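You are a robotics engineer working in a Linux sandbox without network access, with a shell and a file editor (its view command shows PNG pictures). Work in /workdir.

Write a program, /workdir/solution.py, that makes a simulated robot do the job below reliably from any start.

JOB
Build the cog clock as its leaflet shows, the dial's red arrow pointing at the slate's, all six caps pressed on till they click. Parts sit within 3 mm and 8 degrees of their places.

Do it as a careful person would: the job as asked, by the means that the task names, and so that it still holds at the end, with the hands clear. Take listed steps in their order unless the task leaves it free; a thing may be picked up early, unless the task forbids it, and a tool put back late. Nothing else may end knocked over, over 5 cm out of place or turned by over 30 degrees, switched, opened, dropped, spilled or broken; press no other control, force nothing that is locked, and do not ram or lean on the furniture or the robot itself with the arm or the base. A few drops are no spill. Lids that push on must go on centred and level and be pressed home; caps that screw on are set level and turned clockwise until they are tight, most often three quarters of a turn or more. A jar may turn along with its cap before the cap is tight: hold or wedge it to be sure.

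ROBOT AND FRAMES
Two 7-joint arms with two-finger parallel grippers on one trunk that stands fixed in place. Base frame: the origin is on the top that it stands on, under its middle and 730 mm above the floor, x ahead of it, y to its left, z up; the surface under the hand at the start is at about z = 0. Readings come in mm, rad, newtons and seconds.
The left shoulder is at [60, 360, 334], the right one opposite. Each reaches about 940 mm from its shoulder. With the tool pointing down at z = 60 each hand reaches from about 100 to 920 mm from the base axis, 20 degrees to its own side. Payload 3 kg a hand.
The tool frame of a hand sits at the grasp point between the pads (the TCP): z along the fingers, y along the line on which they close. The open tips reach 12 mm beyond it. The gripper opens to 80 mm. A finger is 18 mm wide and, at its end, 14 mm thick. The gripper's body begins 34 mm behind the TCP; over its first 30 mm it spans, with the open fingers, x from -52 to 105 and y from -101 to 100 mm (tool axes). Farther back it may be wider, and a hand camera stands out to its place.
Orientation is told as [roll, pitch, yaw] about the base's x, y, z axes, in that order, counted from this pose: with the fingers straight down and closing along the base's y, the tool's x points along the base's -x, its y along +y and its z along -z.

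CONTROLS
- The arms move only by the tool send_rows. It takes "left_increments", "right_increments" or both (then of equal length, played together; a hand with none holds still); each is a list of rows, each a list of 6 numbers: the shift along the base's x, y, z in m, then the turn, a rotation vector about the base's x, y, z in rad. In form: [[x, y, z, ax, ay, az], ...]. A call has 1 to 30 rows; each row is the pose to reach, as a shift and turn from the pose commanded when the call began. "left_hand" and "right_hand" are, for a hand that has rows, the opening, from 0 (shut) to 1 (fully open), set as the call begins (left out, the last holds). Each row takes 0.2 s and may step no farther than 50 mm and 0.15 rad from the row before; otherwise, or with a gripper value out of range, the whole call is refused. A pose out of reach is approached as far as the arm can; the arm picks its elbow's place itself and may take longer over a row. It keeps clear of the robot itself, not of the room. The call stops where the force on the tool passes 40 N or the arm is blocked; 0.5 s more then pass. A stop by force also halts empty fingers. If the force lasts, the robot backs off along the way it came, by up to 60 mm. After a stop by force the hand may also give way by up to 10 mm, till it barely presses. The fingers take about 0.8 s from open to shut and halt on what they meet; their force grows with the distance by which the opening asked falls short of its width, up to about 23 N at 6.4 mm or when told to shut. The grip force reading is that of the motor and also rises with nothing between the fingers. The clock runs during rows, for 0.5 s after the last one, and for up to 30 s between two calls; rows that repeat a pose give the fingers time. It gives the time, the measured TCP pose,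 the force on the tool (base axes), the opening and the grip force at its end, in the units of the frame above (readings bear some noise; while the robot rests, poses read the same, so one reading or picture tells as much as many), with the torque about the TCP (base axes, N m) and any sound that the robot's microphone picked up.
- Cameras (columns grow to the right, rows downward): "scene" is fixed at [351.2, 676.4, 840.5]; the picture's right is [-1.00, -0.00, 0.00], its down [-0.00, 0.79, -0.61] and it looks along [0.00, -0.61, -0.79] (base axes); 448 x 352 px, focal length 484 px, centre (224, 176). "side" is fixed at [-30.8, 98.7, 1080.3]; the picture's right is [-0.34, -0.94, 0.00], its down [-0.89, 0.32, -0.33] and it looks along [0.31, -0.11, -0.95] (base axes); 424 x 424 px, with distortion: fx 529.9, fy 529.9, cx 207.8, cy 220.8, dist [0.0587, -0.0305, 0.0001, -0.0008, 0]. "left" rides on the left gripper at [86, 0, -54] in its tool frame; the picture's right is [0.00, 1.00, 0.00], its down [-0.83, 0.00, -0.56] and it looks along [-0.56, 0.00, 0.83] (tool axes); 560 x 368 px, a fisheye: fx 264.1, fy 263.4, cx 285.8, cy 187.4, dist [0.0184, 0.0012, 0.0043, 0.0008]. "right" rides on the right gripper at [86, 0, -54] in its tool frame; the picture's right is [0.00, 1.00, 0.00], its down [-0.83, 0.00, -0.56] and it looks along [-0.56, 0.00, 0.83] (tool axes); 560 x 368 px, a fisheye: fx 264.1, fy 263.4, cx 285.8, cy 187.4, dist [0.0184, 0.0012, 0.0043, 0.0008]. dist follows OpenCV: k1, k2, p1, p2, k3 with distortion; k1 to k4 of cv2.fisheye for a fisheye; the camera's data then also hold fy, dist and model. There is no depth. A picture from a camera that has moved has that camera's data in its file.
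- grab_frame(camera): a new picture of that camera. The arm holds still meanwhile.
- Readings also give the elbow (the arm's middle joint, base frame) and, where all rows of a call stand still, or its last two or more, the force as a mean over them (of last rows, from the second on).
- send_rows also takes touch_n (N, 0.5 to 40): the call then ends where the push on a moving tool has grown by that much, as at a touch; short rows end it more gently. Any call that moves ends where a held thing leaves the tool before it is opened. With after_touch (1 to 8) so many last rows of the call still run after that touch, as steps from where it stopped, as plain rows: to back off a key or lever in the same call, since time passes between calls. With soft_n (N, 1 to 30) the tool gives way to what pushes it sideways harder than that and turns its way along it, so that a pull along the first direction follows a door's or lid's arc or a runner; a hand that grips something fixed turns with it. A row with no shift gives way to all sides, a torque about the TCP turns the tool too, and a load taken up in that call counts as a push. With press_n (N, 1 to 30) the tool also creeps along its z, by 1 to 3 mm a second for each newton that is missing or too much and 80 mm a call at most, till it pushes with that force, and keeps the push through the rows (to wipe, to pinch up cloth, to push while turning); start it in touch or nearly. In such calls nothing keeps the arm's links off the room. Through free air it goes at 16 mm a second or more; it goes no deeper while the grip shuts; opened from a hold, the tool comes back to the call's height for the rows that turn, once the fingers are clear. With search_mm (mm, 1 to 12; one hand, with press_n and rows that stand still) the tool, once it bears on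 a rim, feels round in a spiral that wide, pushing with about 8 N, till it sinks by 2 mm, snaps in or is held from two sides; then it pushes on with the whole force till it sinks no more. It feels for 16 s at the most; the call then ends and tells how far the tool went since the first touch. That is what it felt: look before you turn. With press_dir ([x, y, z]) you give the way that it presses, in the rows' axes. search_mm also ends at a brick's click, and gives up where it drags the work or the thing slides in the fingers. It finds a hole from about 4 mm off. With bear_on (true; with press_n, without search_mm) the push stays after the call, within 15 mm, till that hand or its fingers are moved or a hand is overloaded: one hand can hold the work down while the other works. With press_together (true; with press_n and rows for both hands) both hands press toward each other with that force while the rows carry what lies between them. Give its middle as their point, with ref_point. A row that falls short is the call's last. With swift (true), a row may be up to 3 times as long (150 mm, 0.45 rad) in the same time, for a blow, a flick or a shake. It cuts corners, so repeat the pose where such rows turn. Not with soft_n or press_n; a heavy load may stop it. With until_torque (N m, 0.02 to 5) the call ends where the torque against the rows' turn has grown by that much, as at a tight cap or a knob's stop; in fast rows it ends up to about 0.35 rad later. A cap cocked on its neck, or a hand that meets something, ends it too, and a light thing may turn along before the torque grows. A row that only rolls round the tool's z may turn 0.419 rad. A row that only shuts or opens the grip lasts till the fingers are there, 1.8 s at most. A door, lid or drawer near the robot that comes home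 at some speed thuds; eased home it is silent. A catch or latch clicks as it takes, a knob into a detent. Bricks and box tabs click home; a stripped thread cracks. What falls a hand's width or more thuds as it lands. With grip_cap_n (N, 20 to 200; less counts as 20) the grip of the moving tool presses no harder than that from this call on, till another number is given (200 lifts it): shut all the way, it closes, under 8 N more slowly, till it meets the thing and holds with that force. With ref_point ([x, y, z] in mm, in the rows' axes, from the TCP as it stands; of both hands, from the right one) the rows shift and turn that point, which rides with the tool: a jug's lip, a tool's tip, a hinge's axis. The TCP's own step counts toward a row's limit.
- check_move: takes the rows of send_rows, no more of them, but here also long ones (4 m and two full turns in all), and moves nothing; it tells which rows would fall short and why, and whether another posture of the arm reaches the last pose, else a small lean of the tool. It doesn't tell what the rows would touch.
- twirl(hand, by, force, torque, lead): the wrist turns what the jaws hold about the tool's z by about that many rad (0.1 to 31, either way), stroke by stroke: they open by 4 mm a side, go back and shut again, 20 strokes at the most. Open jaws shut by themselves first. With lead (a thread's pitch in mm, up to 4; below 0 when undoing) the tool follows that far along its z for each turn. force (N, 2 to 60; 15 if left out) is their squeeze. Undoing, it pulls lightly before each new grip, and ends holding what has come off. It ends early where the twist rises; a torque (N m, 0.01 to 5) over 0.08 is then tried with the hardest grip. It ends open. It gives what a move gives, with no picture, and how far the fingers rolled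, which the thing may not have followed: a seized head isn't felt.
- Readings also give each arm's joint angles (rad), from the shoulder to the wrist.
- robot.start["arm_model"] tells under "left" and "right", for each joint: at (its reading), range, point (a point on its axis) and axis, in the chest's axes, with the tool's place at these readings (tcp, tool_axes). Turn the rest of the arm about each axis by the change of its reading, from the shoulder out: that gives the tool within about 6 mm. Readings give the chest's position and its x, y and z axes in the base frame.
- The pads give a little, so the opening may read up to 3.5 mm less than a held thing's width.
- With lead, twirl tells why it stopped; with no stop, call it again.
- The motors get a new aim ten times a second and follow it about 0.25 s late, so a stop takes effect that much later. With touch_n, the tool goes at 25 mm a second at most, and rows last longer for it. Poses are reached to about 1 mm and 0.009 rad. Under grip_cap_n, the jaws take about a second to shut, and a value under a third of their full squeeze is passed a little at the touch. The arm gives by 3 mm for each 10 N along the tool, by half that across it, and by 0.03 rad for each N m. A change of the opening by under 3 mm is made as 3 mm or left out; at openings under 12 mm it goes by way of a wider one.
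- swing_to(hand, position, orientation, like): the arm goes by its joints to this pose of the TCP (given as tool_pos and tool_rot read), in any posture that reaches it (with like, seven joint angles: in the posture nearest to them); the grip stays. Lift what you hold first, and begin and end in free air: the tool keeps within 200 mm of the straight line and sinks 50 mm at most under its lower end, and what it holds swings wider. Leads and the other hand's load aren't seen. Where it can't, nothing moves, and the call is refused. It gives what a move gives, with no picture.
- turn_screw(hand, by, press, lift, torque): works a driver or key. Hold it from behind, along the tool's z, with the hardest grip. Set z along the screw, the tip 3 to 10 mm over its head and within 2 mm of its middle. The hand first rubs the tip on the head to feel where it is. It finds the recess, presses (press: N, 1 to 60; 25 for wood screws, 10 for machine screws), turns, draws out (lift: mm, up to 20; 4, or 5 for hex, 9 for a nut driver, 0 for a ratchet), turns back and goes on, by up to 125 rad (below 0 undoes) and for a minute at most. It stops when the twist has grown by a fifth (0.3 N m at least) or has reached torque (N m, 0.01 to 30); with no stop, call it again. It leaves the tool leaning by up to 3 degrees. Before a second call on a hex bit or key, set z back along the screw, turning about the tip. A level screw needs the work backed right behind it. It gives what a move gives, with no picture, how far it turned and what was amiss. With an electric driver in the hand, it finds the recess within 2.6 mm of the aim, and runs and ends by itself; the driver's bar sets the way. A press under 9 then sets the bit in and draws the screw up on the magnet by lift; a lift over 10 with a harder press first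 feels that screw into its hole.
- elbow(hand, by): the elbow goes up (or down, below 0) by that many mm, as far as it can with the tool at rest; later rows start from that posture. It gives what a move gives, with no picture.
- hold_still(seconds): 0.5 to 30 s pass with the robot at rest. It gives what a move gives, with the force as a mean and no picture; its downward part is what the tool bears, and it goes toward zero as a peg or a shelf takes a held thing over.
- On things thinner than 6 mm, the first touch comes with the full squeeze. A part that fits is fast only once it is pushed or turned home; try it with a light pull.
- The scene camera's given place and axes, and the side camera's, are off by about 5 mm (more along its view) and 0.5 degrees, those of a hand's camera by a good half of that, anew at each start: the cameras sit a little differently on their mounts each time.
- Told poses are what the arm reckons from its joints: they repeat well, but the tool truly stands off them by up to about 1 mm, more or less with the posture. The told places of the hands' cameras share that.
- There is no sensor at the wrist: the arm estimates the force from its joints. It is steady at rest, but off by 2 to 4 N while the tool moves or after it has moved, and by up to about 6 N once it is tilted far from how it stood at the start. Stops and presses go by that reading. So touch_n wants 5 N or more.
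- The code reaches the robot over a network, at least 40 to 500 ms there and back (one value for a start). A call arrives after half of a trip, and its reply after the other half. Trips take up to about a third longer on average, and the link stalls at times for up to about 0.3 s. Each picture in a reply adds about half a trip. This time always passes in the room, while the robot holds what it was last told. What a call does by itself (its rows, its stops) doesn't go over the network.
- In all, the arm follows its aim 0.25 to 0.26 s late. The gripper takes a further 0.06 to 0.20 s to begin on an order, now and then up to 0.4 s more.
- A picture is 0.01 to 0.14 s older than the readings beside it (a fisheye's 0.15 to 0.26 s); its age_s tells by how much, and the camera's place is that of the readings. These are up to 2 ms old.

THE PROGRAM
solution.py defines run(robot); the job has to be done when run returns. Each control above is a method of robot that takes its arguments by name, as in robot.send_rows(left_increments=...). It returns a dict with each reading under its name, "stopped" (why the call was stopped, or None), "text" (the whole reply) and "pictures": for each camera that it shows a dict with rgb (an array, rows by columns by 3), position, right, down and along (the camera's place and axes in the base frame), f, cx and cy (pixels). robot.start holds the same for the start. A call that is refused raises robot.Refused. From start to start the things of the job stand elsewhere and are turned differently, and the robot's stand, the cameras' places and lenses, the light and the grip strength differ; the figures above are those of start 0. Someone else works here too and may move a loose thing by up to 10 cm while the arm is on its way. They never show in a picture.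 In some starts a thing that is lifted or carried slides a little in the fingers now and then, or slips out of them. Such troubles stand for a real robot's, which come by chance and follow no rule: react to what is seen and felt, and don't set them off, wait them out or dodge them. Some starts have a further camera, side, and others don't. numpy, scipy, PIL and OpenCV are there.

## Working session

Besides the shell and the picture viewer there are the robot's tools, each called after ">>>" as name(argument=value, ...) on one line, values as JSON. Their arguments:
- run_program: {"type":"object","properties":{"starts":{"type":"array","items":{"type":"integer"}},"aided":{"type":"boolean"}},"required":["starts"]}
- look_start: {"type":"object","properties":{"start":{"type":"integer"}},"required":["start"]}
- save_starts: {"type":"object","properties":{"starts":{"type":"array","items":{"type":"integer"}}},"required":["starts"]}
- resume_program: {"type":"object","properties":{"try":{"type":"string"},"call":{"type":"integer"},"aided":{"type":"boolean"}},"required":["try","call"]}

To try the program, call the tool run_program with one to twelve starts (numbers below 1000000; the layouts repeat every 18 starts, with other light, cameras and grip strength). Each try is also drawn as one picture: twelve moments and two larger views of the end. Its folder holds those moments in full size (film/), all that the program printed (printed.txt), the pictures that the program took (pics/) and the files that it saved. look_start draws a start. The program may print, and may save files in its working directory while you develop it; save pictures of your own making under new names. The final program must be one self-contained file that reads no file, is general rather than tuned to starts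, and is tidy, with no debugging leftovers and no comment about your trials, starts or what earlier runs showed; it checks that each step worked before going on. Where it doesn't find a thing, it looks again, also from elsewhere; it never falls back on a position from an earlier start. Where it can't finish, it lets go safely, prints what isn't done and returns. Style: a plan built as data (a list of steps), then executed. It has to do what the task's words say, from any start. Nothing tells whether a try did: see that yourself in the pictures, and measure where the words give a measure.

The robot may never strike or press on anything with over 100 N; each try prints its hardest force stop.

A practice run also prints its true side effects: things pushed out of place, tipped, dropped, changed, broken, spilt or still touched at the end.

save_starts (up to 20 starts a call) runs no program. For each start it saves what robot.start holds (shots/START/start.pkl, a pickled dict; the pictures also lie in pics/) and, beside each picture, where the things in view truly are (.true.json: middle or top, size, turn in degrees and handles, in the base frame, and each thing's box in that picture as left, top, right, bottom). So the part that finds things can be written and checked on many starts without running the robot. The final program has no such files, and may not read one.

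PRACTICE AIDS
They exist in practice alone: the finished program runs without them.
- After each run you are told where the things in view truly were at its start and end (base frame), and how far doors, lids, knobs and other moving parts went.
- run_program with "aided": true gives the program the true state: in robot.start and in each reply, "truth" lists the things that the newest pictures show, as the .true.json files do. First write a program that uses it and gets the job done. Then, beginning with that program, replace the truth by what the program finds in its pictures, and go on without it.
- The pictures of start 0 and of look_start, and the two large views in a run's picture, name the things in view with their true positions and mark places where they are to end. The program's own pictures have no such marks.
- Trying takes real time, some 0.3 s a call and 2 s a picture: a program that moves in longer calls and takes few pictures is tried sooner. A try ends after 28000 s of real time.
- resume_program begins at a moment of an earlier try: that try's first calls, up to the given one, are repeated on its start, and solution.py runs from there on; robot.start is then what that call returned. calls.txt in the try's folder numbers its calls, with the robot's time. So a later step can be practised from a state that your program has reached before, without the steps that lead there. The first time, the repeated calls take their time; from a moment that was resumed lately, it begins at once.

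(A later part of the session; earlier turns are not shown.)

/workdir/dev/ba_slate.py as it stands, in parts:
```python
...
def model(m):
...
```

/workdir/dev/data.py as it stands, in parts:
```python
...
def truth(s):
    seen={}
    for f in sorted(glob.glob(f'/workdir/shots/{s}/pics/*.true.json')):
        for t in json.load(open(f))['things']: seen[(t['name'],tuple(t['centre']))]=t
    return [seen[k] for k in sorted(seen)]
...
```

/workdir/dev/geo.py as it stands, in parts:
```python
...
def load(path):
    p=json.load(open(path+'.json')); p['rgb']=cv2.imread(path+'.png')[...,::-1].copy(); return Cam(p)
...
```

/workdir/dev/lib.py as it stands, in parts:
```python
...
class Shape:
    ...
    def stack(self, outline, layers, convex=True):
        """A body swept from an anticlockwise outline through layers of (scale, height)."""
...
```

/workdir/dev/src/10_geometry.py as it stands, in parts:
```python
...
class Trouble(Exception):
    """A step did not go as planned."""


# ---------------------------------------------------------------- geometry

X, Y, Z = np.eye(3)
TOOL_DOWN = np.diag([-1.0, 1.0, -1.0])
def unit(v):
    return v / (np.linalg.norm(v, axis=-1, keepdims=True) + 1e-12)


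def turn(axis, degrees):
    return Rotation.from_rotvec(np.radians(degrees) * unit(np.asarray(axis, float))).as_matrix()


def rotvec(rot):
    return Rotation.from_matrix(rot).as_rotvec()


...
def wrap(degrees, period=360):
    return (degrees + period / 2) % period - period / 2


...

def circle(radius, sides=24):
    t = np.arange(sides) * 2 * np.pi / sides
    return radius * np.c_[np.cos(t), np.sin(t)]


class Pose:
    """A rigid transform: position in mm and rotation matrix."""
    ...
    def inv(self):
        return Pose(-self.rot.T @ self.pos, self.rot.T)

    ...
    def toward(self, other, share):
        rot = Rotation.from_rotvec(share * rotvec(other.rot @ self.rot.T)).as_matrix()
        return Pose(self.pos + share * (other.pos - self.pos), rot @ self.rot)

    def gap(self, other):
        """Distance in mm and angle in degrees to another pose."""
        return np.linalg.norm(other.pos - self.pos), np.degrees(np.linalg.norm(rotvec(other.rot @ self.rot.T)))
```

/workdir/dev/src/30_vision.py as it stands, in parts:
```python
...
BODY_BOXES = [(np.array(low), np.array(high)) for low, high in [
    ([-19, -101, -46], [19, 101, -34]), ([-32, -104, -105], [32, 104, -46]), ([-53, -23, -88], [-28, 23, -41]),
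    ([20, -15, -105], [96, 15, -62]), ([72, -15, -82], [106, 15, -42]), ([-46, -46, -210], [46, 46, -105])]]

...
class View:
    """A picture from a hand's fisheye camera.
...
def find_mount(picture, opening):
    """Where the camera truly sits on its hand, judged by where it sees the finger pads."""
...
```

>>> run_program(starts=[1])

```text
start 1: the program ran to its end; ended at 114 s after 57 calls; force stops 1, the hardest at 40 N; side effects: none; picture: runs/013_start1/film.png
truly, at the start (base frame, mm): slate plaque middle [365.0, 0.0, 52.0], turned -90.0 degrees; big brass wheel middle [472.0, 306.0, 18.0], turned 164.0 degrees; copper wheel middle [460.0, 200.0, 18.0], turned -90.0 degrees; short spacer middle [135.0, 211.0, 5.0], turned -165.0 degrees; big steel wheel middle [489.0, -315.0, 18.0], turned -92.0 degrees; teal wheel middle [476.0, -168.0, 18.0], turned 128.0 degrees; short spacer middle [218.0, 118.0, 17.0], turned 50.0 degrees; small brass wheel middle [330.0, 203.0, 18.0], turned -180.0 degrees; middle spacer middle [227.0, 327.0, 22.0], turned -142.0 degrees; tall spacer middle [154.0, 118.0, 15.0], turned 146.0 degrees; clock dial middle [335.0, -292.0, 18.0], turned -90.0 degrees; hour hand middle [147.0, -41.0, 5.0], turned -101.0 degrees; minute hand middle [140.0, 61.0, 5.0], turned -33.0 degrees; pearl cap middle [237.0, 165.0, 18.0], turned -90.0 degrees; pearl cap middle [143.0, -162.0, 6.0], turned 113.0 degrees; pearl cap middle [65.0, 158.0, 6.0], turned 98.0 degrees
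truly, at the end (base frame, mm): slate plaque middle [365.0, 0.0, 52.0], turned -90.0 degrees; big brass wheel middle [472.0, 306.0, 18.0], turned 164.0 degrees; copper wheel middle [460.0, 200.0, 18.0], turned -90.0 degrees; short spacer middle [135.0, 211.0, 5.0], turned -165.0 degrees; big steel wheel middle [489.0, -315.0, 18.0], turned -92.0 degrees; teal wheel middle [476.0, -168.0, 18.0], turned 128.0 degrees; short spacer middle [218.0, 118.0, 17.0], turned 50.0 degrees; small brass wheel middle [330.0, 203.0, 18.0], turned -180.0 degrees; middle spacer middle [227.0, 327.0, 22.0], turned -142.0 degrees; tall spacer middle [154.0, 118.0, 15.0], turned 146.0 degrees; clock dial middle [335.0, -292.0, 18.0], turned -90.0 degrees; hour hand middle [147.0, -41.0, 5.0], turned -101.0 degrees; minute hand middle [140.0, 61.0, 5.0], turned -33.0 degrees; pearl cap middle [237.0, 165.0, 18.0], turned -90.0 degrees; pearl cap middle [143.0, -162.0, 6.0], turned 113.0 degrees; pearl cap middle [65.0, 158.0, 6.0], turned 98.0 degrees
0 0 z 12.2 rot [0.  0.1 0. ] F [-2.   0.4  0.4] T [-0.16 -0.26 -0.08] True
0 20 z 14.7 rot [-0.2 19.8  0. ] F [-0.8  0.   2. ] T [ 0.   -0.06  0.14] True
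0 40 z 15.4 rot [ 0.2 40.3  0. ] F [-0.2  1.4  1.5] T [-0.19 -0.12  0.23] True
0 50 z 14.7 rot [-0.1 50.1 -0.2] F [ 0.8 -1.8 -0.5] T [ 0.23 -0.17 -0.23] True
0 56 z 17.8 rot [ 0.1 56.   0.4] F [ 0.3  1.3 -0.2] T [-0.14 -0.16  0.26] True
0 62 z 24.5 rot [ 0.2 61.9  0.2] F [-0.8  1.7 -1. ] T [0.   0.07 0.03] True
0 -15 z 14.1 rot [ -0.2 -15.1   0. ] F [-1.1 -0.6  0.1] T [ 0.07 -0.09 -0.16] True
0 -25 z 14.7 rot [ -0.1 -24.9  -0.1] F [ 0.1 -0.6  0. ] T [ 0.05 -0.02  0.13] True
0 -32 z 15.1 rot [  0.  -32.3  -0.3] F [-0.6  0.9 -0.4] T [ 0.02  0.05 -0.22] True
0 -38 z 19.8 rot [  0.  -37.9  -0.2] F [ 2.4 -0.6  1.1] T [ 0.11  0.21 -0.13] True
0 -45 z 32.3 rot [  0.1 -44.7   0.2] F [ 0.9 -0.1  1.7] T [-0.02  0.4  -0.16] True
12 0 z 18.1 rot [12.   0.1  0. ] F [ 3.  -0.6  1.8] T [0.03 0.27 0.1 ] True
20 0 z 21.3 rot [20.1 -0.1  0.1] F [-1.2  1.2  2.7] T [-0.08 -0.08 -0.05] True
28 0 z 24.0 rot [28.1  0.   0.1] F [-1.6 -2.2  2. ] T [ 0.22 -0.23 -0.09] True
```

```bash
cd /workdir && python - <<'EOF'
t=[float(l.split()[1]) for l in open('runs/013_start1/calls.txt')]
import numpy as np
d=np.diff([0]+t); print(d[0]); print(d[1:].reshape(-1,4).round(1).tolist())
EOF
ls runs/013_start1
```

```text
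2.9
[[2.0, 2.0, 2.4, 1.4], [1.6, 2.1, 2.4, 1.4], [1.6, 2.0, 2.5, 1.4], [1.5, 2.0, 3.0, 1.4], [1.3, 2.0, 3.0, 1.3], [1.2, 1.8, 3.0, 1.4], [3.4, 2.0, 2.5, 1.6], [1.4, 2.1, 2.8, 1.4], [1.2, 1.8, 4.0, 1.4], [1.2, 1.8, 4.4, 1.4], [1.2, 1.8, 4.2, 1.5], [2.2, 1.9, 2.4, 1.4], [1.2, 2.0, 2.2, 1.4], [1.2, 1.9, 3.2, 1.4]]
calls.txt
film
film.png
pics
printed.txt
solution.py
```

View /workdir/runs/013_start1/film.png

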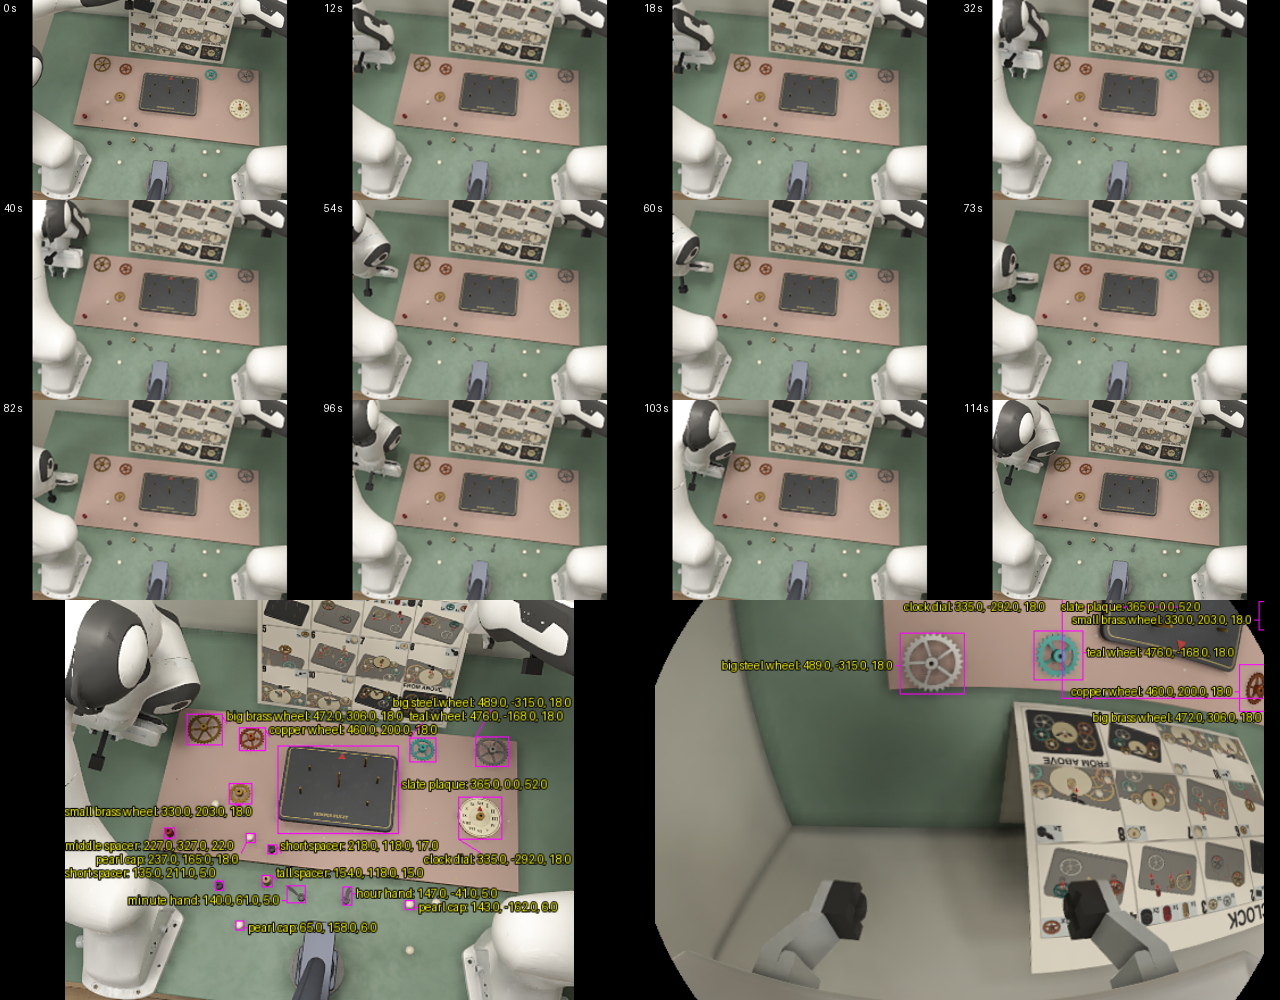

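```bash
cd /workdir && cat > dev/src/40_linkage.py <<'EOF'
# ---------------------------------------------------------------- the arms

SIDES = {"left": 1, "right": -1}


class Linkage:
    """The joints of one arm. Methods take a stack of postures, one row of seven angles each."""

    REST = np.array([0, 0.2, 0, 2.3, 0, 0.65, 0])
    RADII = np.array([75, 65, 60, 80, 62, 50])

    def __init__(self, model, chest):
        self.zero, self.limits = np.array(model["at"]), np.array(model["range"])
        self.points, self.axes = chest @ model["point"], unit(np.array(model["axis"])) @ chest.rot.T
        self.tool = chest @ Pose(model["tcp"], Rotation.from_matrix(np.array(model["tool_axes"]).T).as_matrix())

    def chain(self, postures):
        """The joints' points and axes, and the tool's position and rotation."""
        rot, shift = np.tile(np.eye(3), (len(postures), 1, 1)), np.zeros((len(postures), 3))
        points, axes = [], []
        for point, axis, change in zip(self.points, self.axes, (postures - self.zero).T):
            points.append(rot @ point + shift)
            axes.append(rot @ axis)
            rot = rot @ Rotation.from_rotvec(np.outer(change, axis)).as_matrix()
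            shift = points[-1] - rot @ point
        return np.stack(points, 1), np.stack(axes, 1), rot @ self.tool.pos + shift, rot @ self.tool.rot

    def poses(self, postures):
        return [Pose(*pair) for pair in zip(*self.chain(postures)[2:])]

    def solve(self, poses):
        """Elbow-up postures for the tool poses, and how far each stays from the joints' limits (below 0: out of reach)."""
        pos, rot = np.array([p.pos for p in poses]), np.array([p.rot for p in poses])
        wrist = pos - 207 * rot[:, :, 2] - self.points[0]
        postures = np.tile(self.REST, (len(poses), 1))
        postures[:, 0] = np.sign(self.axes[0, 2]) * np.arctan2(wrist[:, 1], wrist[:, 0])
        _, axes, _, now = self.chain(postures)
        twist = (Rotation.from_matrix(rot @ now.transpose(0, 2, 1)).as_rotvec() * axes[:, 6]).sum(1)
        middle = self.limits[6].mean()
        postures[:, 6] = middle + wrap(twist - middle, 2 * np.pi)
        for round_ in range(25):
            points, axes, tip, now = self.chain(postures)
            error = np.c_[(pos - tip) / 300, Rotation.from_matrix(rot @ now.transpose(0, 2, 1)).as_rotvec()]
            slope = np.concatenate([np.cross(axes, tip[:, None] - points) / 300, axes], 2)
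            inverse = slope @ np.linalg.inv(slope.transpose(0, 2, 1) @ slope + 2e-3 * np.eye(6))
            bias = -0.3 * postures * [0, 0, round_ < 18, 0, 0, 0, 0]
            step = bias + np.einsum("nij,nj->ni", inverse, error - np.einsum("nij,ni->nj", slope, bias))
            postures = np.clip(postures + np.clip(step, -0.4, 0.4), *self.limits.T)
        slack = np.minimum(postures - self.limits[:, 0], self.limits[:, 1] - postures).min(axis=1)
        return postures, np.where(np.linalg.norm(error, axis=1) < 0.005, slack, -1)

    def balls(self, postures):
        """The centres of balls of RADII that cover the arm from the elbow to the hand."""
        points, _, tip, rot = self.chain(postures)
        elbow, wrist, flange = points[:, 3], points[:, 5], points[:, 6]
        return np.stack([elbow, 0.65 * elbow + 0.35 * wrist, 0.3 * elbow + 0.7 * wrist, wrist, tip - 240 * rot[:, :, 2], tip - 150 * rot[:, :, 2]], 1)


def in_steps(start, poses, shift, degrees):
    """The way from the start through the poses, in steps no longer than given."""
    steps = []
    for before, pose in zip([start, *poses], poses):
        count = int(max(np.divide(before.gap(pose), (shift, degrees)))) + 1
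        steps += [before.toward(pose, (i + 1) / count) for i in range(count)]
    return steps


class Arm:
    """One arm with its hand and camera. The aim is the pose last commanded."""

    def __init__(self, robot, side):
        self.robot, self.side, start = robot, side, robot.start
        self.linkage = Linkage(start["arm_model"][side], Pose(start["chest position"], np.transpose(start["chest axes"])))
        self.note(start)
        self.aim, self.load = self.pose, None
        self.mount, self.board_tint = None, np.zeros(2, np.float32)

    def note(self, reply):
        lean = Rotation.from_euler("xyz", reply[self.side + "_tool_rot"]).as_matrix()
        self.pose = Pose(reply[self.side + "_tool_pos"], lean @ TOOL_DOWN)
        self.posture, self.opening = np.array(reply[self.side + "_joint angles"]), reply[self.side + "_gripper_width"]

    def rows(self, poses):
        rows, before = [], np.zeros(3)
        for pose in poses:
            spin = rotvec(pose.rot @ self.aim.rot.T)
            before = min(spin, spin - 2 * np.pi * unit(spin), key=lambda choice: np.linalg.norm(choice - before))
            rows.append(np.r_[(pose.pos - self.aim.pos) / 1000, before].tolist())
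        return {self.side + "_increments": rows}

    def reaches(self, poses):
        """The robot's own word on whether the arm can pass through the poses."""
        picks = np.unique(np.linspace(0, len(poses) - 1, 30).round().astype(int))
        try:
            return "fall short" not in self.robot.check_move(**self.rows([poses[i] for i in picks]))["text"]
        except self.robot.Refused:
            return False

    def send(self, poses, **options):
        reply = self.robot.send_rows(**self.rows(poses), **options)
        self.note(reply)
        strayed = reply["stopped"] or "press_n" in options or np.any(np.greater(self.pose.gap(poses[-1]), (2.5, 1.5)))
        self.aim = self.pose if strayed else poses[-1].toward(self.pose, 0.5)
        if self.load and self.opening < self.load.kind.hub:
            raise Slip(f"the {self.load.kind.name} slipped out of the fingers")
        return reply

    def move(self, poses, stride=40.0, **options):
        """Moves through the poses. Tells whether the way was free."""
        steps = in_steps(self.aim, poses, stride, 7.5) + poses[-1:]
        for calls in np.array_split(steps, (len(steps) + 24) // 25):
            if self.send(list(calls), **options)["stopped"]:
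                return False
        return self.pose.gap(poses[-1])[0] < 6

    def grip(self, opening):
        self.send([self.aim] * 3, **{self.side + "_hand": opening / 80})

    def look(self):
        picture = self.robot.grab_frame(camera=self.side)["pictures"][self.side]
        self.mount = self.mount or find_mount(picture, self.opening)
        view = View(picture, self.opening, self.mount)
        view.tint -= self.board_tint
        return view


EOF
python - <<'EOF'
import re
s=open('/workdir/dev/src/10_geometry.py').read()
s=s.replace('''    """A step did not go as planned."""
''','''    """A step did not go as planned."""


class Slip(Trouble):
    """A part left the fingers unbidden."""
''')
s=s.replace('''def circle(radius''','''def tool_rot(yaw, pitch=0.0):
    """The tool pointing down, pitched so that its camera rises, and turned about the vertical."""
    return turn(Z, yaw) @ turn(Y, pitch) @ TOOL_DOWN


def circle(radius''')
open('/workdir/dev/src/10_geometry.py','w').write(s)
s=open('/workdir/dev/src/30_vision.py').read()
s=s.replace('''    ([-19, -101, -46], [19, 101, -34]), ([-32, -104, -105], [32, 104, -46]), ([-53, -23, -88], [-28, 23, -41]),
    ([20, -15, -105], [96, 15, -62]), ([72, -15, -82], [106, 15, -42]), ([-46, -46, -210], [46, 46, -105])]]''',
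'''    ([-19, -101, -46], [19, 101, -34]), ([-32, -104, -105], [32, 104, -46]), ([-52, -23, -88], [-28, 23, -45]),
    ([20, -15, -105], [105, 15, -61]), ([78, -15, -82], [97, 15, -50]), ([-46, -46, -210], [46, 46, -105])]]''')
open('/workdir/dev/src/30_vision.py','w').write(s)
EOF
python - <<'EOF'
import sys; sys.path.insert(0,'/workdir/dev')
import data,json
for s in (0,2,4,7,9,10,13,14,15,16):
    print(s,[(t['name'],t['centre'],t['size'],t['tilt'],t['yaw']) for t in data.truth(s) if t['tilt']>3 and 'wheel' not in t['name']])
print(json.load(open('/workdir/shots/0/pics/000_scene.true.json'))['things'][0] if 0 else data.truth(0)[0])
EOF
```

```text
0 [('minute hand', [185.0, -56.0, 5.0], [15.0, 48.0, 9.0], 90, 90.0)]
2 [('middle spacer', [179.0, 218.0, 12.0], [16.0, 16.0, 20.0], 27, 153.0)]
4 []
7 [('pearl cap', [160.0, 255.0, 6.0], [16.0, 16.0, 12.0], 180, 13.0), ('tall spacer', [324.0, 373.0, 8.0], [16.0, 16.0, 30.0], 90, -12.0)]
9 [('hour hand', [112.0, 46.0, 5.0], [15.0, 37.0, 9.0], 180, -128.0)]
10 [('short spacer', [182.0, 313.0, 8.0], [16.0, 16.0, 10.0], 90, 94.0)]
13 [('pearl cap', [156.0, -177.0, 6.0], [16.0, 16.0, 12.0], 180, -134.0), ('tall spacer', [257.0, 304.0, 8.0], [16.0, 16.0, 30.0], 90, -4.0)]
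14 [('hour hand', [187.0, -69.0, 16.0], [15.0, 37.0, 9.0], 43, -89.0), ('short spacer', [177.0, 210.0, 8.0], [16.0, 16.0, 10.0], 90, -88.0), ('tall spacer', [164.0, 300.0, 8.0], [16.0, 16.0, 30.0], 90, 88.0)]
15 [('short spacer', [282.0, 384.0, 8.0], [16.0, 16.0, 10.0], 90, -179.0)]
16 [('pearl cap', [173.0, -138.0, 6.0], [16.0, 16.0, 12.0], 180, 169.0)]
{'name': 'big brass wheel', 'centre': [384.0, 304.0, 18.0], 'size': [75.0, 75.0, 12.0], 'yaw': 28.0, 'tilt': 0, 'foot_top_z': [12.0, 24.0], 'box': [29, 227, 65, 262]}
```

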